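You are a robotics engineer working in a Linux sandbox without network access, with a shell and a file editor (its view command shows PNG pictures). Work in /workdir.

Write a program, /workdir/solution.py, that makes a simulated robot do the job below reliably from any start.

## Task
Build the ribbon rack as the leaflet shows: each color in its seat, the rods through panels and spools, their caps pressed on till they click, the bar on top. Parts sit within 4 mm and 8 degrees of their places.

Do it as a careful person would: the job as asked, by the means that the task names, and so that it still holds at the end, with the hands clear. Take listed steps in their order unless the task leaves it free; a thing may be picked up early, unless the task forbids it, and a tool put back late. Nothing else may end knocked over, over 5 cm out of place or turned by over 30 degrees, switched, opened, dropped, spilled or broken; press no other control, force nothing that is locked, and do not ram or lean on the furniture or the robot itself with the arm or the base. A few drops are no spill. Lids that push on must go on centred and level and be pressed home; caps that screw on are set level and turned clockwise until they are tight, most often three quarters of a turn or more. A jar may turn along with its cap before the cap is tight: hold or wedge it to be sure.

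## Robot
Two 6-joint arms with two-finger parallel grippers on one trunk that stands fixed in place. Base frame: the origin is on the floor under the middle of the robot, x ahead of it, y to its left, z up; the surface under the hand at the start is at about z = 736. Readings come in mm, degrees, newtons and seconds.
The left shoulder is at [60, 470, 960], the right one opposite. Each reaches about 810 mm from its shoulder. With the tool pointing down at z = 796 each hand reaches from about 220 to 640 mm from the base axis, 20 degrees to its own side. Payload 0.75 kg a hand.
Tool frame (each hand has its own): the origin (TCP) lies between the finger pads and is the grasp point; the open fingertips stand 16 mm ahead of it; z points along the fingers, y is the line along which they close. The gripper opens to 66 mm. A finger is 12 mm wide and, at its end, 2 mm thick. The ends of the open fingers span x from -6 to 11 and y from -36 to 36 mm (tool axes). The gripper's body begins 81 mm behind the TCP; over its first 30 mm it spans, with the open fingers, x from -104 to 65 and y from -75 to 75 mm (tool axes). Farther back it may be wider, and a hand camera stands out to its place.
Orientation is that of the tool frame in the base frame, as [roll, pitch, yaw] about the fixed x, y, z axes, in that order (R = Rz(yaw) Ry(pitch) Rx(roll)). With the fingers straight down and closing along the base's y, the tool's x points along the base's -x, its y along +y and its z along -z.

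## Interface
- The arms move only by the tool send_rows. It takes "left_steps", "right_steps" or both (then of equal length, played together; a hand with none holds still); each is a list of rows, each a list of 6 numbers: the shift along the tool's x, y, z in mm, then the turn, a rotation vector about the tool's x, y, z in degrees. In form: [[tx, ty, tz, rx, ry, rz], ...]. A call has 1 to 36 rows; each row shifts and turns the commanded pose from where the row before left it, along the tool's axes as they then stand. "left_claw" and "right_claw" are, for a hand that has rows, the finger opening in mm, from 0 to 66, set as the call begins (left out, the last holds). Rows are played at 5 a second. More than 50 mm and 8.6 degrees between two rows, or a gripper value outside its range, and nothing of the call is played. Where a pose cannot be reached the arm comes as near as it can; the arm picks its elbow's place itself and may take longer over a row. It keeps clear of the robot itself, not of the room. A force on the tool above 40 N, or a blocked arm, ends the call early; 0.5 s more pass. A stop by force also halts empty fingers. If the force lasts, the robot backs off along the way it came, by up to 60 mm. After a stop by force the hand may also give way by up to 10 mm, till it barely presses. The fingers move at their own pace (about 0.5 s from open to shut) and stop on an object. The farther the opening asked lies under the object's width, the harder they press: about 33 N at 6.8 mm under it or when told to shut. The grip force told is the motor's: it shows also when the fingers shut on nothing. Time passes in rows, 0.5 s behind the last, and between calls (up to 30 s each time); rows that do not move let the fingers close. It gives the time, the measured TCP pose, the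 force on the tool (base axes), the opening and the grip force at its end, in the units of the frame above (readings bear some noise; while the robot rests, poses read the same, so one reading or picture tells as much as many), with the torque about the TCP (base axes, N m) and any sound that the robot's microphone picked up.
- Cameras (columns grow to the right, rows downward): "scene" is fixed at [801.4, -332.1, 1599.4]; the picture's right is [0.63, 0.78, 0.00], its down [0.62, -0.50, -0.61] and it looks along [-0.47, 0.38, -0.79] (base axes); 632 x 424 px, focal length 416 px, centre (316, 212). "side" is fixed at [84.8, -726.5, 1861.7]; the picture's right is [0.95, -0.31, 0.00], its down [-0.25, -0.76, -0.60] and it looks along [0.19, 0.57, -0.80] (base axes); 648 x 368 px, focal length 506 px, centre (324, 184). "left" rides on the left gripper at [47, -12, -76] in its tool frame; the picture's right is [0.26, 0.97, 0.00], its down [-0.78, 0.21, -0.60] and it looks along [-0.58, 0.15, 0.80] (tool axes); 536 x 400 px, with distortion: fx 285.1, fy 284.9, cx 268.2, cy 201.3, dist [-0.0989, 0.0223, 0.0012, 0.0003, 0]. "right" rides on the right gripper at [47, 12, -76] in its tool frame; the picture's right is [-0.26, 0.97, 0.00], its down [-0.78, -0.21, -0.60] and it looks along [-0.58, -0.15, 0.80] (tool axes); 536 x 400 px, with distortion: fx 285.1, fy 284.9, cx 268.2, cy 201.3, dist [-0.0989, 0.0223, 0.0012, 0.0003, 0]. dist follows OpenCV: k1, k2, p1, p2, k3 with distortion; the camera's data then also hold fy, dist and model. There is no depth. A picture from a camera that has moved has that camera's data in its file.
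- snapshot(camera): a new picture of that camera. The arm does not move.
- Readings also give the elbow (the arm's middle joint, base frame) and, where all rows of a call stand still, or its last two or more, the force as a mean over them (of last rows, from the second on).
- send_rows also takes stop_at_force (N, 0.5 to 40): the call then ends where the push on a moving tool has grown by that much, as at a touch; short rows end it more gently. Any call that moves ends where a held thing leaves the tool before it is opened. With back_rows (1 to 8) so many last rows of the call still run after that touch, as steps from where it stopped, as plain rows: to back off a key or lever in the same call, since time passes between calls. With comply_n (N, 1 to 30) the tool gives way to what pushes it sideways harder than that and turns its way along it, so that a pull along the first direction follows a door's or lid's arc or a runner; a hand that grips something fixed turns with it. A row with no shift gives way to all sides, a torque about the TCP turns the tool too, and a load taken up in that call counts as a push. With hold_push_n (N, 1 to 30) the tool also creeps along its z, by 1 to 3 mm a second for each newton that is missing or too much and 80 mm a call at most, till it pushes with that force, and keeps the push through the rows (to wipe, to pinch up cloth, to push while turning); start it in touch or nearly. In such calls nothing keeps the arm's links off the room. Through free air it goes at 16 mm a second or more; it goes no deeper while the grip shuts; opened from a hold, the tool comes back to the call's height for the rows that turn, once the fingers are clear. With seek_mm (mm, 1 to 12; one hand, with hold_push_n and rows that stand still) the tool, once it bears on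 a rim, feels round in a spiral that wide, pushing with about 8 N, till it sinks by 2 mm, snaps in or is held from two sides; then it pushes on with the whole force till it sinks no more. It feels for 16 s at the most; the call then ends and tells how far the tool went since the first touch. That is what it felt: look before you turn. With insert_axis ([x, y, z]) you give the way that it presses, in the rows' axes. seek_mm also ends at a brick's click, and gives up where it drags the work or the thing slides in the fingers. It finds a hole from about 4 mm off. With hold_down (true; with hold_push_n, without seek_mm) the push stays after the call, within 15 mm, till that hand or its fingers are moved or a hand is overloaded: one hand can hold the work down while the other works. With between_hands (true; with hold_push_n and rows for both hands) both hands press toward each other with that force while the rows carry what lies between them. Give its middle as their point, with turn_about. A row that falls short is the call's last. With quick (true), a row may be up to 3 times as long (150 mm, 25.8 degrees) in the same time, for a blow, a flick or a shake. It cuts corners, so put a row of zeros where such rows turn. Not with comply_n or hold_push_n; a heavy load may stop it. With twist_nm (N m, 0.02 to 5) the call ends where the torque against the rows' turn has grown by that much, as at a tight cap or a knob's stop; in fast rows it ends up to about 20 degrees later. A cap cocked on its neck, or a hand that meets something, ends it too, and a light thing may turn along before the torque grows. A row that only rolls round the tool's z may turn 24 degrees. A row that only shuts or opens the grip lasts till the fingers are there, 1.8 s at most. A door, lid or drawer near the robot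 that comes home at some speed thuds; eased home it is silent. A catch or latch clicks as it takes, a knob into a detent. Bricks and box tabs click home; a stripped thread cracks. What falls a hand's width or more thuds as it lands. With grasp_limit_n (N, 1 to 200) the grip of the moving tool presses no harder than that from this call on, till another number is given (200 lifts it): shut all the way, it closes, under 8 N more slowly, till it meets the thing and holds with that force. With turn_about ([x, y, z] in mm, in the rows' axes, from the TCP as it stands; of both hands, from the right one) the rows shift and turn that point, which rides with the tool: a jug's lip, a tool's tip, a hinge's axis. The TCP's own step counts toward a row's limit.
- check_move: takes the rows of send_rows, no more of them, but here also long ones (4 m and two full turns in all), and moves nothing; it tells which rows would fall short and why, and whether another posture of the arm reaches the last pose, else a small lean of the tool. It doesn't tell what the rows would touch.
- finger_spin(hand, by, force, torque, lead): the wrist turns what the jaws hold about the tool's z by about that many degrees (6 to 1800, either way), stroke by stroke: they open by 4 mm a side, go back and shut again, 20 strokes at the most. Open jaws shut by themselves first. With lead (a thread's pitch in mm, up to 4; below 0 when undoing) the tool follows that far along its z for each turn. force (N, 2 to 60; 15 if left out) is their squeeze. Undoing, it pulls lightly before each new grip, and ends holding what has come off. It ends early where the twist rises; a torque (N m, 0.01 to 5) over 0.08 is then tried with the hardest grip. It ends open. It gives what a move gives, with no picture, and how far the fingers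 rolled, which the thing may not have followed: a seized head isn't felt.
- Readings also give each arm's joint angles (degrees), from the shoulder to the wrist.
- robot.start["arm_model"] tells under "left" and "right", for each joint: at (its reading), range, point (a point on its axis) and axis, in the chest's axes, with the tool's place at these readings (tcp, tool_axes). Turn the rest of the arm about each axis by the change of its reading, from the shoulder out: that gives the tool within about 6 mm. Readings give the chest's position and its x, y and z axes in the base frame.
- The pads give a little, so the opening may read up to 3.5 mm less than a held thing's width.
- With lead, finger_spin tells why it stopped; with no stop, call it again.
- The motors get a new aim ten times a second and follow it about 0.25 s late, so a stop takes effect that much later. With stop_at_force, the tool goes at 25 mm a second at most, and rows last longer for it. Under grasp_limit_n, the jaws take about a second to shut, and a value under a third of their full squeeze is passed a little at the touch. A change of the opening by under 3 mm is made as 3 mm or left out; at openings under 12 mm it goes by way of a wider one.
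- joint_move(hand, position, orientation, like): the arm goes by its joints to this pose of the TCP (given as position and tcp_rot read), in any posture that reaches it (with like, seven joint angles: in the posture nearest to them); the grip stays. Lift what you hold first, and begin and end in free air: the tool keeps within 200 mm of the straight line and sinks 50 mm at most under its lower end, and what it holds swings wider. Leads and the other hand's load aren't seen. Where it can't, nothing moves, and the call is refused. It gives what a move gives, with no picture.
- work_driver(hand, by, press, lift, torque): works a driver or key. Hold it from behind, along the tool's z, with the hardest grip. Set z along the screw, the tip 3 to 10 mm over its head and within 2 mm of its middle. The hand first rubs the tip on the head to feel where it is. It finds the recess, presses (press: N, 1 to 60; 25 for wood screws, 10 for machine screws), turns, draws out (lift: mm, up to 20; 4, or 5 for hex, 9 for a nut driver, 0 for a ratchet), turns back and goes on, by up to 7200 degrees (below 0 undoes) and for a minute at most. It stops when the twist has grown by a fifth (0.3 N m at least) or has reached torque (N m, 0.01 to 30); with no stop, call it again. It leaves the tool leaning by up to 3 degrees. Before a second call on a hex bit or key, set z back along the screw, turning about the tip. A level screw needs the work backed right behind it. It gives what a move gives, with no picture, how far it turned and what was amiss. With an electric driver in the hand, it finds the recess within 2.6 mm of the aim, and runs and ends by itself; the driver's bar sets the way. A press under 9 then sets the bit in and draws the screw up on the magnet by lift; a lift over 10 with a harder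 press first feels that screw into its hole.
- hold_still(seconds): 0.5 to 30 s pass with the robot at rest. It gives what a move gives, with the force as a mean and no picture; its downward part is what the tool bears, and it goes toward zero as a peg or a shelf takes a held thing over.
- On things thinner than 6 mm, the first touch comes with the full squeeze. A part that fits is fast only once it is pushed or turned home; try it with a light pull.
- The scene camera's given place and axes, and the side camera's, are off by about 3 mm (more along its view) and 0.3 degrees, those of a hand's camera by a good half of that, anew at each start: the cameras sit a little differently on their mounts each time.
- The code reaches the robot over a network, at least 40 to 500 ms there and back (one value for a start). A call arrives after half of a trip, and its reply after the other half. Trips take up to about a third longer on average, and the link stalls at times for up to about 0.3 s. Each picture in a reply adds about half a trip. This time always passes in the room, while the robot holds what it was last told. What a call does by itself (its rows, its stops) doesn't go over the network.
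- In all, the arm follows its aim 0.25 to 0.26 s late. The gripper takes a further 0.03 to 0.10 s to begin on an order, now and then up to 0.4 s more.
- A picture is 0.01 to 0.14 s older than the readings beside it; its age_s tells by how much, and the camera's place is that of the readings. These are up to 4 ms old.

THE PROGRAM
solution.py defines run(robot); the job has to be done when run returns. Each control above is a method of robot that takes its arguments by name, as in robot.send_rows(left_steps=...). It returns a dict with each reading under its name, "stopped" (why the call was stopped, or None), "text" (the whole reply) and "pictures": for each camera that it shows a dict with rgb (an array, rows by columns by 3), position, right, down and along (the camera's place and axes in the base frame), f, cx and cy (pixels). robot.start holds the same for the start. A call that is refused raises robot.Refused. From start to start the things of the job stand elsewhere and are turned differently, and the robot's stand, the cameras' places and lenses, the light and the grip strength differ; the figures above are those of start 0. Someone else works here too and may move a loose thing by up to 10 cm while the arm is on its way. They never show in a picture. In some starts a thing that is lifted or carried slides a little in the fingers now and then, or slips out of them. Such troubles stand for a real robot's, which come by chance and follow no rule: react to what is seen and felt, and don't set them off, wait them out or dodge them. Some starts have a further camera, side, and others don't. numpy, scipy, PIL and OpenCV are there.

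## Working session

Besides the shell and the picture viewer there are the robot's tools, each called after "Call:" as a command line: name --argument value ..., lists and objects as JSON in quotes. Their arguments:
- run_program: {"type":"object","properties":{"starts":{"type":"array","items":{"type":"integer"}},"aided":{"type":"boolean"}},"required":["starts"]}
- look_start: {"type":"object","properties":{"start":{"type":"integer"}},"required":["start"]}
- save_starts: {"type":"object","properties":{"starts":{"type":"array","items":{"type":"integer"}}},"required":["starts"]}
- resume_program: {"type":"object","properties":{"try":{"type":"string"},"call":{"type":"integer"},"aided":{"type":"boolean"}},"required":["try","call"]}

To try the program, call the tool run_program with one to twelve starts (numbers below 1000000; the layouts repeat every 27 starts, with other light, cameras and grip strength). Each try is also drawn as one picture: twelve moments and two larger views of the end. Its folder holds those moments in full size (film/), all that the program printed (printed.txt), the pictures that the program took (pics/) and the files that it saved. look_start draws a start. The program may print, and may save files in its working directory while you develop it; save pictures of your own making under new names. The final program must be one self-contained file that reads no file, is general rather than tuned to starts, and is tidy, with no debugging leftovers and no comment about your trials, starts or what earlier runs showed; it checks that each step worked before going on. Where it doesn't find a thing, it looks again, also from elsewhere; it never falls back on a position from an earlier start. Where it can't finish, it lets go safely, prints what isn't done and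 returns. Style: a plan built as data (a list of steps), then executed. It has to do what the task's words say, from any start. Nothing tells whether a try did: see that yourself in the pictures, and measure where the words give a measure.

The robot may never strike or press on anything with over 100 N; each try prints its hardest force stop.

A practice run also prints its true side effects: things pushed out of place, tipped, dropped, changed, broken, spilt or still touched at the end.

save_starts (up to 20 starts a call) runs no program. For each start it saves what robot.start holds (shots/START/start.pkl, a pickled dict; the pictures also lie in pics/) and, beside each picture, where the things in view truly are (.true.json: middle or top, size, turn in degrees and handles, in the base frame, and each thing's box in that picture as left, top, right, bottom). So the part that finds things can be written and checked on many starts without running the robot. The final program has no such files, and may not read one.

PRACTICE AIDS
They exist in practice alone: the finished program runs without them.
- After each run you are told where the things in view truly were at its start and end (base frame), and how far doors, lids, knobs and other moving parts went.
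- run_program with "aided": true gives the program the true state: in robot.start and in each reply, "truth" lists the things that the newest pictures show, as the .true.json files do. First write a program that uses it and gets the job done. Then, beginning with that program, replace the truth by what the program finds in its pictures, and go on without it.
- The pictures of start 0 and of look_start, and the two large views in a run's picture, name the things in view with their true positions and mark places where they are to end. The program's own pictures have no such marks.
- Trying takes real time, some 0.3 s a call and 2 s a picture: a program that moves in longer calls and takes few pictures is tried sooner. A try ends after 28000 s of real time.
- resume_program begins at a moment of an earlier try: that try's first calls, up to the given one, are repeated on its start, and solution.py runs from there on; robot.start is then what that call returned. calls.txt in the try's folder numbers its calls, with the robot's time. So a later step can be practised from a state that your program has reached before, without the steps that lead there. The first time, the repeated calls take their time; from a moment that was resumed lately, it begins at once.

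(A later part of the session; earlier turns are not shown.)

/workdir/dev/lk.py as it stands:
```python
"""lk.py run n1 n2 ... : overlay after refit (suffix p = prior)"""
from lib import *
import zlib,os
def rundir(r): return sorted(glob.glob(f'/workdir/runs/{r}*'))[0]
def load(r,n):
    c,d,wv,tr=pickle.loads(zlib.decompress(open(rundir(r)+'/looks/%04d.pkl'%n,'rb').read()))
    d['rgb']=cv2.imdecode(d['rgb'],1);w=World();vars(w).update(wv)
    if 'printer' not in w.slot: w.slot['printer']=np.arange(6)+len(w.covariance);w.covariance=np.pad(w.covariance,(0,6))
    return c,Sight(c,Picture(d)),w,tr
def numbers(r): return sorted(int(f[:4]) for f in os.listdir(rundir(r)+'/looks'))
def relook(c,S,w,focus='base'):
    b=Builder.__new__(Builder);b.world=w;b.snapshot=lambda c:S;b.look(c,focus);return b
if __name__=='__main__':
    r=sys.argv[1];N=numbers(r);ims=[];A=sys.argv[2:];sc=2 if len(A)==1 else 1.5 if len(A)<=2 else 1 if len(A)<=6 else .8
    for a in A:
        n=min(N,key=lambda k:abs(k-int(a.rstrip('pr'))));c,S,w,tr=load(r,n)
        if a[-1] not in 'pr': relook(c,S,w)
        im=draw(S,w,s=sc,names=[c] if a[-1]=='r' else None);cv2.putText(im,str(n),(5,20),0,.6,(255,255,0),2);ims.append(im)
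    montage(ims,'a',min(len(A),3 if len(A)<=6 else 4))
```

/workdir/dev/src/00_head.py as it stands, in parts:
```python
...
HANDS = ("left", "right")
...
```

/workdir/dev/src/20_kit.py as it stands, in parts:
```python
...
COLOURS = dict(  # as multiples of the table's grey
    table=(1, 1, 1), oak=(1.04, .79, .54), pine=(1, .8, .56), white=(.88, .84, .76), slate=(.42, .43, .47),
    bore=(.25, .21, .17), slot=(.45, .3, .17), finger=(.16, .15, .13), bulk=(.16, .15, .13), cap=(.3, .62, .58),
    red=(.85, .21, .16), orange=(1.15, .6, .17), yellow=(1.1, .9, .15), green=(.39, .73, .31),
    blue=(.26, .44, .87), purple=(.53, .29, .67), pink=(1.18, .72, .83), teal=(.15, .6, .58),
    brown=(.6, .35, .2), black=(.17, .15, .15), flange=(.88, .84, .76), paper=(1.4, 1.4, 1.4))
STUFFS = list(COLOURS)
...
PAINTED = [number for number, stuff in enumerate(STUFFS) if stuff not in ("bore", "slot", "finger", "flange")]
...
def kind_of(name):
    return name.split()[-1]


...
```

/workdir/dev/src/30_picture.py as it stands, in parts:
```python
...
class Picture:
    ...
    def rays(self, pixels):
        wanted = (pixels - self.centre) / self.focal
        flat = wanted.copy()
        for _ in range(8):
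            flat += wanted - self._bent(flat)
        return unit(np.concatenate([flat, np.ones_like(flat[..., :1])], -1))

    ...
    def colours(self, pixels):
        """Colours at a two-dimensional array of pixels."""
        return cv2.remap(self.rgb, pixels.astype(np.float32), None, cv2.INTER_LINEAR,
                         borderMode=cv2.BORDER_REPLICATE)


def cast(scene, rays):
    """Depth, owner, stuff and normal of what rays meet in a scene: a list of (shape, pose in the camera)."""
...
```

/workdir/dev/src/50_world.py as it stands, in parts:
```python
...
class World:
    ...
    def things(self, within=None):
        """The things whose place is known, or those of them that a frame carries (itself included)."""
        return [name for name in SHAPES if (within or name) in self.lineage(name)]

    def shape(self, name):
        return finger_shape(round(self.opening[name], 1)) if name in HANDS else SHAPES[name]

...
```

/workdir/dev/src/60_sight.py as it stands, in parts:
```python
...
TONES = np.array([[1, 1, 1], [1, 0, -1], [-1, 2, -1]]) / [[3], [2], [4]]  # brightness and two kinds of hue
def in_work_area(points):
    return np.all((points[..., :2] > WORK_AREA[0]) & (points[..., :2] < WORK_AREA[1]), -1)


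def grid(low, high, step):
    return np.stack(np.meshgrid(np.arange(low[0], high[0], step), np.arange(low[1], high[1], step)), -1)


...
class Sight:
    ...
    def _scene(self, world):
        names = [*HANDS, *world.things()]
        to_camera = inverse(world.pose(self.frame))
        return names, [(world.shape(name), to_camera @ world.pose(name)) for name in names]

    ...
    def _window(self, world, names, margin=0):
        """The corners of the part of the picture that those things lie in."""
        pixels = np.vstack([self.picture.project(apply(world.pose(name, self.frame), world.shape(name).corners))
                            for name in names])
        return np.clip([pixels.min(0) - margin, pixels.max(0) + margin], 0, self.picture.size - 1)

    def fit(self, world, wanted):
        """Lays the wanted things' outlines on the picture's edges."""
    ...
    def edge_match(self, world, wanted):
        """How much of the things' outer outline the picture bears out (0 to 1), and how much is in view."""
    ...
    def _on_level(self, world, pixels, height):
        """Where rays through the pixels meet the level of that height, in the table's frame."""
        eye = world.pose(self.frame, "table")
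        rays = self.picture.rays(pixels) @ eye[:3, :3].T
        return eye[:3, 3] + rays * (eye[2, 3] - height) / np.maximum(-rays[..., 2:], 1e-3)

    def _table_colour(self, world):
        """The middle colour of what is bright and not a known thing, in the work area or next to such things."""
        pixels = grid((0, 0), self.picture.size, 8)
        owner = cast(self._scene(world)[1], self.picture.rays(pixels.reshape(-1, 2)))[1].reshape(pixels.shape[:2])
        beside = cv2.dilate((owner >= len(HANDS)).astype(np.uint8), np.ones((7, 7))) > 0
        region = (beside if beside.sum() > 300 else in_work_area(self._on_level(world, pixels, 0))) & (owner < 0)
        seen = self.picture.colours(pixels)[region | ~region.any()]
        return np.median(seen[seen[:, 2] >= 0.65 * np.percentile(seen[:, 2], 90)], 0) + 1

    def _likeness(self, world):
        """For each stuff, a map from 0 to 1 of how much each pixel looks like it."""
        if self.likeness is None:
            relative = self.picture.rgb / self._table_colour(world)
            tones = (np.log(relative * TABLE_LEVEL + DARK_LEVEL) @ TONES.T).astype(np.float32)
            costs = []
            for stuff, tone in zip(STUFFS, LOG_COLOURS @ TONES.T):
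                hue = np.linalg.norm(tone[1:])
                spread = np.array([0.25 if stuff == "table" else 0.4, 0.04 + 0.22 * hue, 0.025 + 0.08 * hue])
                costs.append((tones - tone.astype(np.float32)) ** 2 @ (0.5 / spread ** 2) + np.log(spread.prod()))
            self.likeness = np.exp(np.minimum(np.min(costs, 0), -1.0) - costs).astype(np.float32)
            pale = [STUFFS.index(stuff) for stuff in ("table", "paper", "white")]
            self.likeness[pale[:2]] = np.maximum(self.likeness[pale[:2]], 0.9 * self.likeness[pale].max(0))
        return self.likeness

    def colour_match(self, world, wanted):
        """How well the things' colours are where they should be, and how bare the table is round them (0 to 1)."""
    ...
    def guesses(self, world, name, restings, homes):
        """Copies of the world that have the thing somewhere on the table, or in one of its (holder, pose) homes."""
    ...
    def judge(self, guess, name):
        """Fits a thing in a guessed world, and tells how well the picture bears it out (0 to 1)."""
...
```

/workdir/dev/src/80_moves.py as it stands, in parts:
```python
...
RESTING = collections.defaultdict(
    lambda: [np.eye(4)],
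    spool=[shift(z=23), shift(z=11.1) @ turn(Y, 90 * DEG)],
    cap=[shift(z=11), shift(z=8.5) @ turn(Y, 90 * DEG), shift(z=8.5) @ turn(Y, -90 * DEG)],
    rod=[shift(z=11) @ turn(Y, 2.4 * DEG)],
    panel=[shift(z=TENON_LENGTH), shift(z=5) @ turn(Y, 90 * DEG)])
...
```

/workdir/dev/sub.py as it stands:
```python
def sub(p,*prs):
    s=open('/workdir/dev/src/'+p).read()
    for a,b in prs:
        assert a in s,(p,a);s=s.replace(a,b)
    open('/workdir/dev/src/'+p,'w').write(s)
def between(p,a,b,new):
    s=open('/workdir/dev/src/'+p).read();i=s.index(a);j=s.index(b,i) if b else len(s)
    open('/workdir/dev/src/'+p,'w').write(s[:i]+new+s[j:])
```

View /workdir/v/a.png

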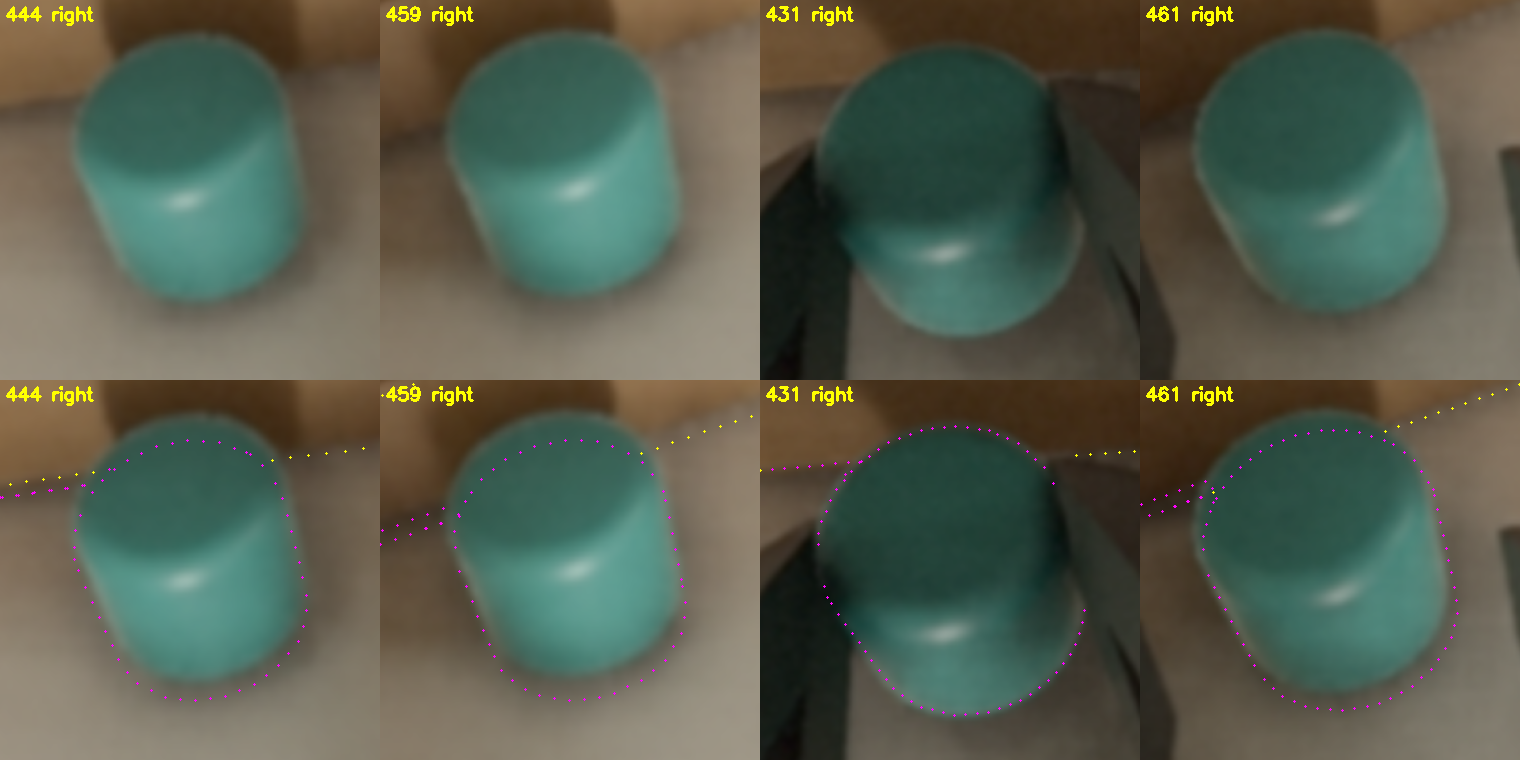

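```bash
cd /workdir/runs; grep "search" 023_start24/log.txt | head -22 | cut -c1-150; for s in 1 2 8 11 21; do echo == $s; grep "CAUGHT\|TROUBLE\|seated.*rod\|seated.*cap\|seated.*bar\|seated.*panel\|search" 023_start$s/log.txt | head -36| cut -c1-130; done; cd ../dev; export OMP_NUM_THREADS=1; python lk.py 023_start24 3r 4r 5r 6r 12r 18r
```

```text
[8] search stand 0 [0.62 0.57 0.08 0.06 0.06 0.05] side camera
[8] search second tray 0 [0.42 0.41 0.34 0.22 0.17 0.16] left camera
[8] search base 0 [0.78 0.75 0.33 0.31 0.13 0.01] scene camera
[8] search cradle 0 [0.48 0.37 0.1  0.1  0.06 0.04] left camera
[8] search first tray 0 [0.18 0.14 0.06 0.03 0.03 0.02] left camera
[8] search bar 0 [0.64 0.64 0.25 0.23 0.2  0.13] left camera
[8] search printer 0 [0.74 0.65 0.12 0.11 0.11 0.07] side camera
[14] search first tray 1 [0.17 0.04 0.01 0.01 0.   0.  ] left camera
[20] search first tray 2 [0.2  0.05 0.01 0.01 0.   0.  ] left camera
[26] search first tray 3 [0.01 0.01 0.   0.   0.   0.  ] left camera
[32] search first tray 4 [0.11 0.1  0.03 0.01 0.01 0.01] right camera
[38] search first tray 5 [0.04 0.03 0.03 0.01 0.01 0.  ] right camera
[44] search first tray 6 [0.01 0.   0.   0.   0.   0.  ] scene camera
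[50] search first tray 7 [0.07 0.03 0.02 0.01 0.01 0.  ] right camera
[62] search first tray 0 [0.2  0.1  0.08 0.06 0.01 0.01] left camera
[68] search first tray 1 [0.17 0.07 0.01 0.   0.   0.  ] left camera
[74] search first tray 2 [0.2  0.05 0.01 0.   0.   0.  ] left camera
[80] search first tray 3 [0.01 0.01 0.   0.   0.   0.  ] left camera
[86] search first tray 4 [0.11 0.04 0.04 0.04 0.02 0.01] right camera
[92] search first tray 5 [0.01 0.01 0.   0.   0.   0.  ] scene camera
[98] search first tray 6 [0.02 0.01 0.   0.   0.   0.  ] side camera
[104] search first tray 7 [0.07 0.03 0.02 0.01 0.   0.  ] right camera
== 1
[8] search stand 0 [0.72 0.71 0.42 0.13 0.09 0.07] side camera
[8] search second tray 0 [0.43 0.37 0.26 0.17 0.13 0.09] scene camera
[8] search base 0 [0.81 0.79 0.3  0.3  0.23 0.15] scene camera
[8] search cradle 0 [0.51 0.41 0.35 0.33 0.31 0.29] left camera
[8] search first tray 0 [0.2  0.09 0.08 0.08 0.07 0.06] left camera
[8] search bar 0 [0.75 0.74 0.56 0.56 0.11 0.1 ] scene camera
[8] search printer 0 [0.75 0.39 0.25 0.1  0.02 0.01] side camera
[14] search first tray 1 [0.1  0.09 0.08 0.05 0.05 0.03] scene camera
[20] search first tray 2 [0.38 0.23 0.13 0.12 0.01 0.01] left camera
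[274] seated first panel [ 0.15 -0.63 -0.25] 0.74 (0.82 0.91) (0.79 0.96)
[301] seated first panel [ 0.2   0.09 -0.13] 0.39 (0.86 0.80) (0.71 0.99)
[323] CAUGHT second panel 13.80
[338] seated second panel [ 0.27  0.05 -0.36] 0.43 (0.86 0.79) (0.71 1.00)
[368] seated first rod [-0.8  -0.31 -0.06] 0.01 (0.83 0.48) (0.89 1.00)
[386] CAUGHT second rod 120.52
[401] seated second rod [-1.68 -0.26 -0.05] 0.01 (0.94 0.47) (0.80 1.00)
[435] seated first cap [-0.22  0.33  0.68] 0.07 (0.23 1.00) (0.88 1.00)
[456] seated second cap [-1.25  0.51  0.54] 0.33 (0.89 1.00) (1.00 1.00)
[490] seated second cap [ 0.63  0.01 -1.14] 0.18 (0.38 1.00) (0.99 1.00)
[519] seated bar [0.13 0.13 0.43] 0.66 (0.90 0.82) (0.33 1.00)
== 2
[8] search stand 0 [0.67 0.65 0.53 0.12 0.1  0.09] right camera
[8] search second tray 0 [0.49 0.38 0.27 0.16 0.13 0.12] scene camera
[8] search base 0 [0.72 0.72 0.71 0.7  0.04 0.02] side camera
[8] search cradle 0 [0.6  0.47 0.42 0.37 0.3  0.27] side camera
[8] search first tray 0 [0.39 0.27 0.22 0.15 0.09 0.  ] left camera
[8] search bar 0 [0.56 0.56 0.47 0.46 0.12 0.11] side camera
[8] search printer 0 [0.57 0.44 0.29 0.11 0.08 0.05] right camera
[204] CAUGHT yellow spool 14.60
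[285] seated first panel [-0.36 -0.08 -0.01] 0.12 (0.84 0.88) (0.46 1.00)
[314] seated second panel [-0.29  0.06 -0.07] 0.47 (0.81 0.82) (0.70 0.99)
[344] seated first rod [-0.05 -0.23 -0.03] 0.01 (0.77 0.35) (0.65 1.00)
[375] seated second rod [-2.1   0.26 -0.09] 0.01 (0.95 0.46) (0.74 1.00)
[409] seated first cap [-0.68 -0.23  0.98] 0.05 (0.22 1.00) (0.87 1.00)
[444] TROUBLE the second cap is not where it was
[456] search second cap 0 [0.69 0.02 0.01 0.01 0.01 0.01] scene camera
[464] TROUBLE something holds the right hand up
[475] TROUBLE a move was cut short: stopped in row 12 (right hand): the held thing left the tool; the commanded pose is now the me
[487] search second cap 0 [0.01 0.01 0.01 0.01 0.01 0.01] scene camera
[493] search second cap 1 [0.01 0.01 0.   0.   0.   0.  ] side camera
[499] search second cap 2 [0.01 0.01 0.01 0.01 0.01 0.01] side camera
[505] search second cap 3 [0.01 0.01 0.01 0.   0.   0.  ] scene camera
[511] search second cap 4 [0.03 0.02 0.01 0.01 0.01 0.01] right camera
[517] search second cap 5 [0.02 0.02 0.02 0.01 0.01 0.01] right camera
[523] search second cap 6 [0.01 0.01 0.01 0.01 0.01 0.  ] scene camera
[529] search second cap 7 [0.03 0.03 0.02 0.02 0.01 0.01] right camera
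[529] TROUBLE cannot find the second cap
[541] search second cap 0 [0.02 0.01 0.01 0.01 0.01 0.01] side camera
[547] search second cap 1 [0.01 0.01 0.01 0.01 0.01 0.01] left camera
[553] search second cap 2 [0.01 0.01 0.01 0.01 0.01 0.01] side camera
[559] search second cap 3 [0.01 0.01 0.01 0.01 0.01 0.  ] scene camera
[565] search second cap 4 [0.03 0.01 0.01 0.01 0.01 0.01] right camera
[571] search second cap 5 [0.02 0.02 0.01 0.01 0.01 0.01] side camera
[577] search second cap 6 [0.02 0.01 0.01 0.01 0.01 0.  ] scene camera
[583] search second cap 7 [0.03 0.02 0.01 0.01 0.01 0.01] right camera
[583] TROUBLE cannot find the second cap
[595] search second cap 0 [0.01 0.01 0.01 0.01 0.01 0.  ] side camera
== 8
[8] search stand 0 [0.77 0.6  0.3  0.11 0.06 0.06] scene camera
[8] search second tray 0 [0.39 0.37 0.12 0.09 0.09] right camera
[8] search base 0 [0.73 0.72 0.49 0.48 0.22 0.12] side camera
[8] search cradle 0 [0.62 0.46 0.44 0.35 0.33 0.3 ] side camera
[8] search first tray 0 [0.24 0.05 0.04 0.03 0.01 0.01] left camera
[8] search bar 0 [0.59 0.58 0.52 0.5  0.13 0.13] scene camera
[8] search printer 0 [0.44 0.29 0.25 0.04 0.04 0.02] side camera
[14] search first tray 1 [0.12 0.11 0.07 0.06 0.04 0.04] left camera
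[20] search first tray 2 [0.39 0.21 0.12 0.11 0.11 0.08] left camera
[288] CAUGHT first panel 13.84
[300] CAUGHT first panel 13.84
[308] CAUGHT first panel 13.87
[317] CAUGHT first panel 13.81
[327] CAUGHT first panel 13.94
[338] CAUGHT first panel 12.73
[347] CAUGHT first panel 13.83
[365] seated first panel [ 0.09 -0.06 -0.09] 0.36 (0.83 0.87) (0.49 0.99)
[386] CAUGHT first panel 13.19
[402] seated first panel [ 0.08  0.17 -0.07] 0.30 (0.86 0.88) (0.72 0.91)
[425] CAUGHT second panel 12.59
[433] CAUGHT second panel 13.79
[450] seated second panel [ 0.38 -0.09 -0.09] 0.24 (0.82 0.86) (0.47 0.99)
[481] seated first rod [-1.22 -0.29  0.1 ] 0.01 (0.79 0.45) (0.71 1.00)
[510] seated second rod [-1.15  0.31 -0.09] 0.01 (0.82 0.47) (0.68 1.00)
[545] seated first cap [ 0.61 -0.12 -1.05] 0.30 (0.53 1.00) (0.98 1.00)
[580] seated second cap [ 0.05 -0.56 -0.11] 0.08 (0.27 1.00) (0.87 1.00)
[608] seated bar [-0.01  0.02 -0.26] 0.13 (0.48 0.84) (0.60 0.69)
[619] TROUBLE a move was cut short: stopped in row 6 (left hand): the held thing left the tool; the commanded pose is now the meas
[632] search bar 0 [0.69 0.68 0.64 0.63 0.61 0.61] scene camera
[660] seated bar [0.08 0.08 0.42] 0.71 (0.91 0.68) (0.39 0.94)
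== 11
[8] search stand 0 [0.6  0.59 0.34 0.09 0.09 0.07] side camera
[8] search second tray 0 [0.47 0.41 0.3  0.16 0.13 0.13] right camera
[8] search base 0 [0.75 0.75 0.56 0.56 0.1  0.07] side camera
[8] search cradle 0 [0.56 0.51 0.44 0.37 0.08 0.03] side camera
[8] search first tray 0 [0.38 0.15 0.07 0.03 0.03 0.02] left camera
[8] search bar 0 [0.64 0.63 0.24 0.17 0.15 0.15] side camera
[8] search printer 0 [0.68 0.41 0.27 0.13 0.11 0.04] right camera
[293] CAUGHT first panel 13.66
[308] seated first panel [-0.14  0.2   0.16] 0.40 (0.84 0.90) (0.54 1.00)
[335] seated first panel [-0.34 -0.2  -0.02] 0.17 (0.81 0.85) (0.43 1.00)
[363] seated second panel [0.22 0.04 0.1 ] 0.46 (0.88 0.88) (0.54 1.00)
[393] seated first rod [-0.48  0.01 -0.02] 0.00 (0.95 0.45) (0.98 1.00)
[423] seated second rod [-2.23 -0.3  -0.05] 0.01 (0.85 0.45) (0.82 1.00)
[458] seated first cap [-0.35 -0.78  0.28] 0.08 (0.30 1.00) (0.88 1.00)
[482] CAUGHT second cap 9.55
[500] seated second cap [-0.15 -0.57 -0.57] 0.26 (0.44 1.00) (0.97 1.00)
[531] seated bar [0.19 0.39 0.13] 1.20 (0.85 0.94) (0.74 1.00)
== 21
[8] search stand 0 [0.67 0.67 0.37 0.09 0.08 0.07] side camera
[8] search second tray 0 [0.41 0.37 0.35 0.16 0.13 0.04] side camera
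[8] search base 0 [0.73 0.7  0.38 0.37 0.33 0.32] scene camera
[8] search cradle 0 [0.59 0.48 0.44 0.43 0.42 0.38] scene camera
[8] search first tray 0 [0.22 0.11 0.1  0.09 0.08 0.04] left camera
[8] search bar 0 [0.73 0.71 0.68 0.63 0.14 0.13] left camera
[8] search printer 0 [0.42 0.16 0.15 0.06 0.02 0.02] scene camera
[14] search first tray 1 [0.15 0.11 0.1  0.06 0.04 0.02] scene camera
[20] search first tray 2 [0.35 0.19 0.14 0.09 0.01 0.01] left camera
[288] seated first panel [-0.13  0.33  0.22] 0.27 (0.78 0.89) (0.62 0.99)
[311] CAUGHT first panel 14.88
[327] seated first panel [-0.19 -0.03  0.17] 0.18 (0.94 0.95) (0.59 1.00)
[351] CAUGHT second panel 13.86
[367] seated second panel [0.18 0.14 0.1 ] 0.37 (0.83 0.89) (0.66 0.99)
[397] seated first rod [-0.88 -0.19 -0.03] 0.01 (0.94 0.45) (0.90 1.00)
[427] seated second rod [-0.95  0.18 -0.07] 0.01 (0.95 0.46) (0.77 1.00)
[461] seated first cap [ 0.65  0.32 -0.52] 0.13 (0.22 1.00) (0.96 1.00)
[482] seated second cap [-0.35  1.12  0.37] 0.18 (0.90 1.00) (0.99 1.00)
[505] CAUGHT second cap 10.18
[523] TROUBLE the second cap is not where it was
[535] search second cap 0 [0.57 0.03 0.02 0.02 0.02 0.01] side camera
[545] TROUBLE something holds the right hand up
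[556] TROUBLE something holds the right hand up
[561] TROUBLE the base is not where it was
[570] search base 0 [0.06 0.05 0.03 0.02 0.02 0.01] scene camera
[576] search base 1 [0.05 0.05 0.05 0.05 0.03 0.02] scene camera
[582] search base 2 [0.05 0.05 0.02 0.01 0.01 0.01] scene camera
[588] search base 3 [0.06 0.05 0.05 0.05 0.01 0.  ] side camera
[594] search base 4 [0.05 0.03 0.02 0.02 0.02 0.01] scene camera
[600] search base 5 [0.06 0.05 0.03 0.01 0.01 0.01] scene camera
[606] search base 6 [0.06 0.06 0.05 0.05 0.   0.  ] side camera
[612] search base 7 [0.02 0.02 0.01 0.01 0.01 0.01] right camera
[612] TROUBLE cannot find the base
[624] search base 0 [0.05 0.04 0.04 0.03 0.02 0.01] scene camera
[624] search second cap 0 [0.33 0.28 0.27 0.24 0.21 0.19] scene camera
[630] search base 1 [0.05 0.05 0.04 0.04 0.03 0.03] scene cameraTraceback (most recent call last):
  File "/workdir/dev/lk.py", line 18, in <module>
    im=draw(S,w,s=sc,names=[c] if a[-1]=='r' else None);cv2.putText(im,str(n),(5,20),0,.6,(255,255,0),2);ims.append(im)
  File "/workdir/dev/lib.py", line 41, in draw
    o,mem,wt=S._outline(w,names)
             ~~~~~~~~~~^^^^^^^^^
  File "/workdir/dev/src/60_sight.py", line 59, in _outline
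    numbers = [names.index(name) for name in wanted]
               ~~~~~~~~~~~^^^^^^
ValueError: 'side' is not in list
```

View /workdir/v/a.png

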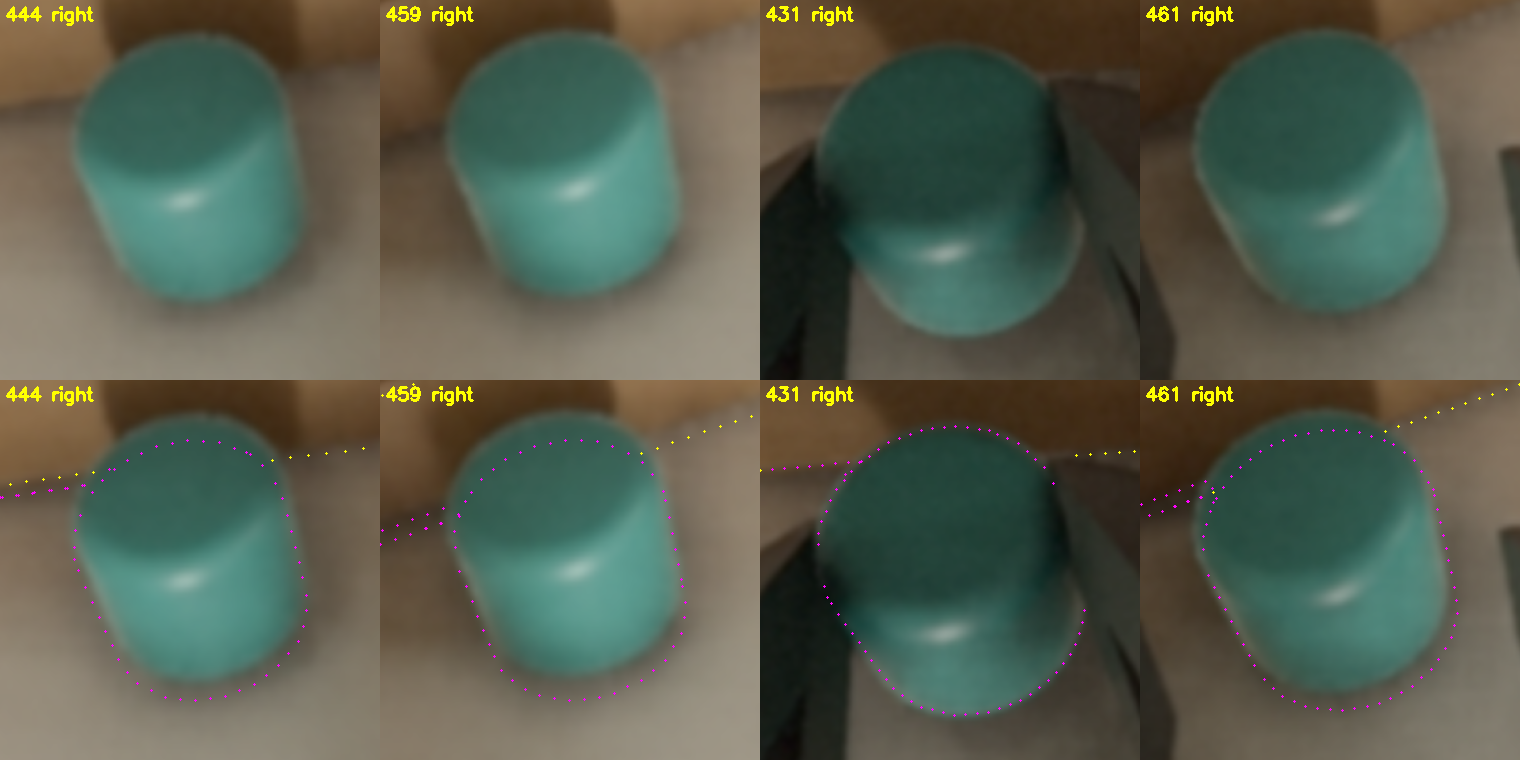

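```bash
cd /workdir/dev; sed -i "s|names=\[c\] if a\[-1\]=='r'|names=[c if c in HANDS else 'left'] if a[-1]=='r'|" lk.py; export OMP_NUM_THREADS=1; python lk.py 023_start24 5r 6r 8r 14r 20r 26r
```

```text
(no output)
```

View /workdir/v/a.png

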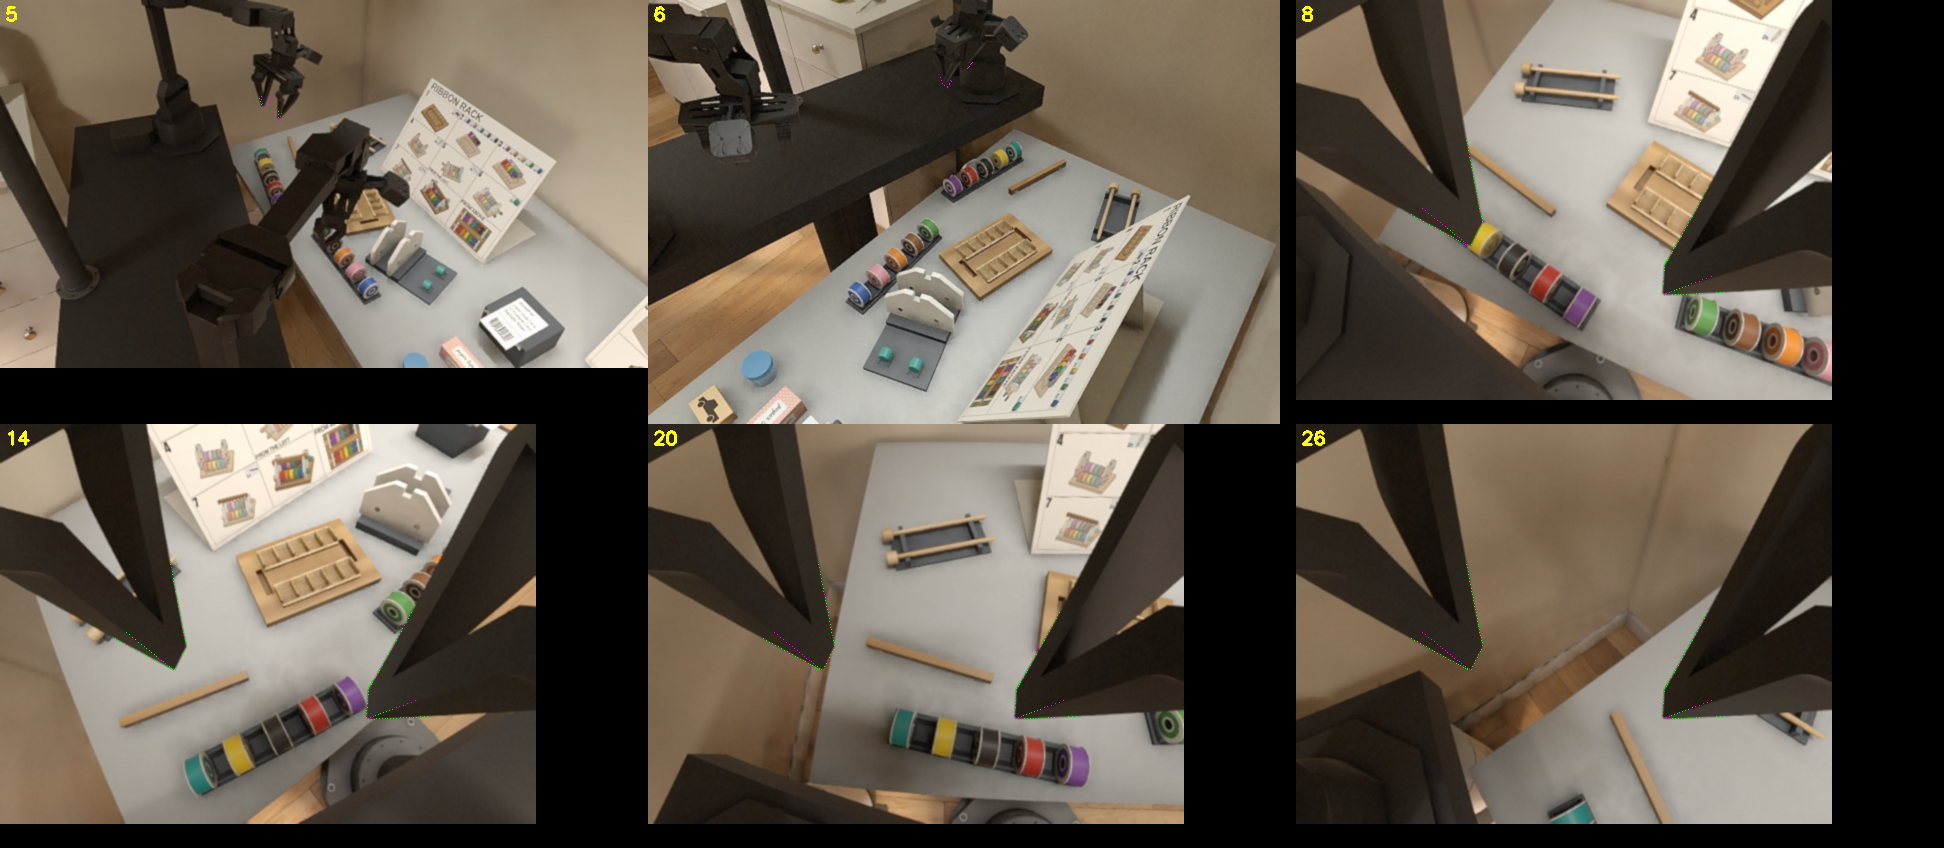

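```bash
cd /workdir/dev; cat > t_judge.py <<'E'
from lk import *
for r,n in [('023_start24',14),('023_start24',20),('023_start24',18),('023_start1',14),('023_start1',20),('023_start8',14),('023_start21',20)]:
    c,S,w,tr=load(r,n);S.fit(w,w.things());name='first tray'
    out=[]
    for g in S.guesses(w,name,RESTING['tray'],[]):
        q=S.judge(g,name);T=g.things(name)
        out.append((q,np.r_[q,S.edge_match(g,T),S.colour_match(g,T)],g))
    out.sort(key=lambda o:-o[0])
    print(r,n,c,S._table_colour(w),*[o[1] for o in out])
    g=out[0][2];names,scene=S._scene(g);lo,hi=S._window(g,g.things(name),10).astype(int);px=grid(lo,hi,1).reshape(-1,2)
    _,ow,st,_=cast(scene,S.picture.rays(px));rgb=S.picture.rgb[px[:,1],px[:,0]]/S._table_colour(w);L=S.likeness[st,px[:,1],px[:,0]]
    print('    ',' '.join('%s %s %.2f'%(STUFFS[k],np.median(rgb[st==k],0),L[st==k].mean()) for k in np.unique(st) if k in PAINTED and (st==k).sum()>30))
E
export OMP_NUM_THREADS=1; python t_judge.py; cat t_find2.py
```

```text
023_start24 14 left [174.48 167.89 158.42] [0.17 0.56 1.   0.55 0.75] [0.04 0.51 1.   0.14 0.75]
     table [0.58 0.55 0.52] 0.69 oak [0.9  0.7  0.48] 0.63 slate [0.16 0.15 0.15] 0.19 red [0.69 0.19 0.15] 0.84 yellow [0.87 0.68 0.14] 0.74 purple [0.53 0.3  0.63] 0.76 teal [0.16 0.49 0.47] 0.58 black [0.16 0.14 0.12] 0.59
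023_start24 20 left [143.05 137.96 128.46] [0.2  0.59 1.   0.6  0.75] [0.05 0.45 1.   0.19 0.75]
     table [0.71 0.69 0.67] 0.78 slate [0.16 0.16 0.16] 0.33 bulk [0.17 0.14 0.1 ] 0.35 red [0.87 0.24 0.18] 0.79 yellow [0.94 0.75 0.15] 0.78 purple [0.62 0.35 0.76] 0.76 teal [0.14 0.43 0.38] 0.63 black [0.22 0.19 0.17] 0.64
023_start24 18 scene [147.33 147.64 139.07] [0.01 0.07 0.95 0.33 0.57]
     table [0.64 0.6  0.53] 0.57 oak [0.51 0.39 0.25] 0.43 slate [0.68 0.67 0.65] 0.33 red [0.5  0.19 0.17] 0.43 yellow [0.59 0.58 0.56] 0.00 purple [0.57 0.33 0.68] 0.59 teal [0.71 0.69 0.67] 0.00 black [0.22 0.22 0.2 ] 0.53
023_start1 14 left [176.1  170.5  159.66] [0.08 0.72 0.51 0.47 0.68] [0.03 0.39 0.83 0.23 0.65]
     table [0.65 0.58 0.56] 0.65 oak [0.64 0.55 0.45] 0.52 slate [0.21 0.2  0.2 ] 0.37 bulk [0.12 0.1  0.08] 0.92 yellow [1.   0.82 0.24] 0.61 teal [0.2  0.46 0.42] 0.40 black [0.19 0.18 0.16] 0.59
023_start1 20 left [161.88 156.06 146.22] [0.38 0.7  0.98 0.6  0.96] [0.12 0.6  0.98 0.21 0.96]
     table [0.81 0.81 0.8 ] 0.97 slate [0.26 0.25 0.25] 0.49 bulk [1.04 1.04 1.04] 0.00 red [0.95 0.28 0.23] 0.79 yellow [1.15 0.95 0.26] 0.62 purple [0.63 0.36 0.76] 0.73 teal [0.25 0.62 0.59] 0.35 black [0.26 0.24 0.23] 0.62
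023_start8 14 left [220.88 208.02 183.33] [0.12 0.59 0.79 0.47 0.73] [0.04 0.49 0.78 0.17 0.74]
     table [0.57 0.56 0.53] 0.76 oak [0.75 0.59 0.43] 0.73 pine [0.66 0.5  0.34] 0.80 slate [0.17 0.17 0.16] 0.24 bulk [0.12 0.1  0.08] 0.99 red [0.81 0.28 0.23] 0.66 yellow [0.82 0.67 0.16] 0.71 teal [0.15 0.42 0.37] 0.53 black [0.19 0.17 0.14] 0.56
023_start21 20 left [151.83 146.63 144.85] [0.36 0.67 0.87 0.62 1.  ] [0.14 0.61 0.87 0.27 0.99]
     table [0.79 0.79 0.79] 0.98 slate [0.24 0.24 0.25] 0.57 bulk [1.03 1.03 1.04] 0.00 red [0.92 0.25 0.2 ] 0.84 yellow [1.19 0.98 0.23] 0.60 purple [0.15 0.09 0.16] 0.25 teal [0.23 0.69 0.68] 0.39 black [0.22 0.21 0.2 ] 0.77
import pickle,numpy as np
np.set_printoptions(precision=2,suppress=True,linewidth=200)
O=pickle.load(open('/tmp/f0.pkl','rb'))+pickle.load(open('/tmp/f1.pkl','rb'))
for n in ('second tray','stand','base','first tray','cradle','bar'):
    for cs in (('scene','side'),('left','right')):
        A=np.array([(o[0]+.5*cs.index(o[2]),*o[3:]) for o in O if o[1]==n and o[2] in cs]);T=A[A[:,1]<0];A=A[A[:,1]>=0];ok=(A[:,7]<45)&(A[:,8]<9);far=A[:,7]>200
        vis=T[(T[:,3]>.55)&(T[:,4]>.7*np.percentile(T[:,4],75))][:,0]
        print(n,cs[0],len(vis),'missed',[float(s) for s in vis if not (ok&(A[:,3]>.45))[A[:,0]==s].any()])
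        good=np.array([i for s in vis for i in sorted(np.flatnonzero(ok&(A[:,0]==s)),key=lambda i:-A[i,3])[:1]])
        for j,nm in ((3,'edge'),(5,'col'),(6,'ring')): print('   ',nm,np.percentile(A[good,j],[0,10,50]),np.percentile(A[far,j],[50,90,100]) if far.any() else '',end='')
        tot=A[:,5]*A[:,3]*A[:,6]**2;print('  tot',np.percentile(tot[good],[0,10,50]),np.sort(tot[far])[-4:],np.sort(tot[~far&~ok])[-4:])
```

```bash
cd /workdir/dev; cat util.py | head -40; cat > t_colour.py <<'E'
from lk import *
import lib;lib.note=lambda *a:0
acc=collections.defaultdict(list)
for r in ['021_start0','021_start5','021_start6','021_start7','023_start1','023_start2','023_start8','023_start11','023_start21']:
    N=numbers(r)
    for n in N[4:12]:
        c,S,w,tr=load(r,n);S.fit(w,w.things())
        names,scene=S._scene(w);px=grid((0,0),S.picture.size,2).reshape(-1,2)
        _,ow,st,nm=cast(scene,S.picture.rays(px));ref=S._light(w)[px[:,1],px[:,0]] if hasattr(S,'_light') else S._table_colour(w);rgb=S.picture.rgb[px[:,1],px[:,0]]/ref
        L=S._likeness(w)[st,px[:,1],px[:,0]]
        for i,name in enumerate(names):
            for k in np.unique(st[ow==i]):
                m=(ow==i)&(st==k)
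                if m.sum()>25: acc[kind_of(name),STUFFS[k]].append(np.r_[np.median(rgb[m],0),L[m].mean()])
for k in sorted(acc): a=np.array(acc[k]);print(k,len(a),np.median(a,0),COLOURS[k[1]],np.percentile(a[:,1],[10,90]))
E
cat > /tmp/e.py <<'E'
from sub import *
between('60_sight.py','    def _table_colour','    def _likeness','''    def _light(self, world):
        """The colour that the table would have at each pixel, shadows included."""
        pixels = grid((4, 4), self.picture.size, 8)
        owner = cast(self._scene(world)[1], self.picture.rays(pixels.reshape(-1, 2)))[1].reshape(pixels.shape[:2])
        beside = cv2.dilate((owner >= len(HANDS)).astype(np.uint8), np.ones((7, 7))) > 0
        region = (beside if beside.sum() > 300 else in_work_area(self._on_level(world, pixels, 0))) & (owner < 0)
        seen = self.picture.colours(pixels) + 1
        sample = seen[region | ~region.any()]
        usual = np.median(sample[sample[:, 2] >= 0.65 * np.percentile(sample[:, 2], 90)], 0)
        shade = np.log(seen / usual)
        grey = np.all(np.abs(shade @ TONES.T + (0.25, 0, 0)) < (0.5, 0.1, 0.05), 2) & (owner < 0)
        sums = cv2.GaussianBlur(np.insert(shade, 3, 1, axis=2) * grey[..., None], (0, 0), 4)
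        return usual * np.exp(cv2.resize(sums[..., :3] / (sums[..., 3:] + 0.05), self.picture.size.tolist()))

''')
sub('60_sight.py',('self._table_colour(world)','self._light(world)'))
E
PYTHONPATH=. python /tmp/e.py; export OMP_NUM_THREADS=1; time python t_colour.py
```

```text
import json,pickle,numpy as np
def truth(s):
    T={}
    for c in ['scene','side','left','right']:
        try: d=json.load(open(f'/workdir/shots/{s}/pics/000_{c}.true.json'))
        except Exception: continue
        for t in d['things']:
            T.setdefault((t['name'],tuple(t['centre'])),t)
    return list(T.values())
def start(s): return pickle.load(open(f'/workdir/shots/{s}/start.pkl','rb'))
import cv2,glob
def lastrun(n=-1): return sorted(glob.glob('/workdir/runs/*'),key=lambda p:(int(p.split('/')[-1].split('_')[0]),p))[n]
def montage(ims,name,cols=3,scale=1):
    ims=[cv2.resize(i,None,fx=scale,fy=scale,interpolation=cv2.INTER_CUBIC if scale>1 else cv2.INTER_AREA) if scale!=1 else i for i in ims]
    h=max(i.shape[0] for i in ims);w=max(i.shape[1] for i in ims)
    n=-(-len(ims)//cols);M=np.zeros((n*h,cols*w,3),np.uint8)
    for k,i in enumerate(ims): M[k//cols*h:k//cols*h+i.shape[0],k%cols*w:k%cols*w+i.shape[1]]=i
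    cv2.imwrite('/workdir/v/'+name+'.png',M[:,:,::-1])
def crop(rgb,x0,y0,w,h,s=4,flip=True,g=0.7,tick=20):
    im=rgb[::-1,::-1] if flip else rgb
    im=(255*(im[y0:y0+h,x0:x0+w]/255)**g).astype(np.uint8)
    im=cv2.resize(im,None,fx=s,fy=s,interpolation=cv2.INTER_CUBIC)
    for x in range(-(-x0//tick)*tick,x0+w,tick):
        X=int((x-x0+.5)*s);cv2.line(im,(X,0),(X,6),(0,255,255));cv2.putText(im,str(x),(X-12,18),0,0.4,(0,255,255))
    for y in range(-(-y0//tick)*tick,y0+h,tick):
        Y=int((y-y0+.5)*s);cv2.line(im,(0,Y),(6,Y),(0,255,255));cv2.putText(im,str(y),(8,Y+4),0,0.4,(0,255,255))
    return im

def plot(series,w=880,h=190,grid=1.0,title=''):
    im=np.full((h,w,3),255,np.uint8);lo=min(np.nanmin(s) for s in series);hi=max(np.nanmax(s) for s in series)+1e-9
    Yp=lambda v:(h-6-(np.asarray(v)-lo)/(hi-lo)*(h-12))
    for g in np.arange(np.ceil(lo/grid),hi/grid)*grid:
        cv2.line(im,(0,int(Yp(g))),(w,int(Yp(g))),(215,215,215));cv2.putText(im,'%g'%round(g,3),(0,int(Yp(g))),0,.35,(0,0,0))
    for s,c in zip(series,[(0,0,255),(255,0,0),(0,160,0),(200,0,200),(0,0,0),(200,150,0)]):
        p=np.c_[np.linspace(25,w-4,len(s)),Yp(s)];cv2.polylines(im,[(p*16).astype(np.int32)],False,c,1,cv2.LINE_AA,4)
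    cv2.putText(im,title,(40,12),0,.45,(0,0,0));cv2.rectangle(im,(0,0),(w-1,h-1),(0,0,0));return im
('bar', 'oak') 58 [0.83 0.67 0.49 0.57] (1.04, 0.79, 0.54) [0.48 0.83]
('base', 'oak') 57 [0.95 0.73 0.49 0.82] (1.04, 0.79, 0.54) [0.64 0.77]
('base', 'pine') 54 [0.86 0.67 0.44 0.79] (1, 0.8, 0.56) [0.5  0.72]
('base', 'slot') 44 [0.41 0.26 0.14 0.84] (0.45, 0.3, 0.17) [0.21 0.41]
('cap', 'cap') 76 [0.36 0.7  0.69 0.99] (0.3, 0.62, 0.58) [0.64 0.76]
('cradle', 'slate') 55 [0.4  0.4  0.41 0.69] (0.42, 0.43, 0.47) [0.18 0.48]
('left', 'bulk') 54 [0.13 0.11 0.09 0.63] (0.16, 0.15, 0.13) [0.07 0.16]
('left', 'finger') 35 [0.12 0.1  0.07 0.81] (0.16, 0.15, 0.13) [0.06 0.16]
('panel', 'white') 109 [0.75 0.71 0.65 0.8 ] (0.88, 0.84, 0.76) [0.61 0.85]
('printer', 'paper') 38 [1.3  1.37 1.42 0.95] (1.4, 1.4, 1.4) [1.25 1.49]
('printer', 'slate') 53 [0.46 0.48 0.51 0.84] (0.42, 0.43, 0.47) [0.2  0.54]
('right', 'bulk') 51 [0.1  0.09 0.08 0.69] (0.16, 0.15, 0.13) [0.07 0.18]
('right', 'finger') 39 [0.11 0.1  0.08 0.76] (0.16, 0.15, 0.13) [0.06 0.17]
('rod', 'pine') 105 [1.04 0.89 0.69 0.84] (1, 0.8, 0.56) [0.23 0.96]
('spool', 'black') 21 [0.26 0.24 0.23 0.62] (0.17, 0.15, 0.15) [0.08 0.32]
('spool', 'blue') 46 [0.32 0.46 0.84 0.83] (0.26, 0.44, 0.87) [0.37 0.51]
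('spool', 'brown') 36 [0.61 0.39 0.25 0.49] (0.6, 0.35, 0.2) [0.26 0.47]
('spool', 'flange') 213 [0.64 0.57 0.51 0.4 ] (0.88, 0.84, 0.76) [0.12 0.78]
('spool', 'green') 37 [0.43 0.69 0.35 0.6 ] (0.39, 0.73, 0.31) [0.28 0.78]
('spool', 'orange') 42 [1.11 0.63 0.23 0.46] (1.15, 0.6, 0.17) [0.24 0.69]
('spool', 'pink') 43 [1.17 0.75 0.85 0.94] (1.18, 0.72, 0.83) [0.53 0.81]
('spool', 'purple') 27 [0.59 0.4  0.62 0.49] (0.53, 0.29, 0.67) [0.16 0.47]
('spool', 'red') 23 [0.94 0.3  0.25 0.66] (0.85, 0.21, 0.16) [0.11 0.36]
('spool', 'teal') 21 [0.23 0.63 0.59 0.4 ] (0.15, 0.6, 0.58) [0.05 0.77]
('spool', 'yellow') 21 [1.11 0.92 0.22 0.57] (1.1, 0.9, 0.15) [0.08 1.09]
('stand', 'slate') 61 [0.46 0.48 0.52 0.93] (0.42, 0.43, 0.47) [0.35 0.53]
('tray', 'slate') 87 [0.28 0.28 0.28 0.65] (0.42, 0.43, 0.47) [0.21 0.35]
real	0m15.872s
user	0m13.948s
sys	0m1.860s
```

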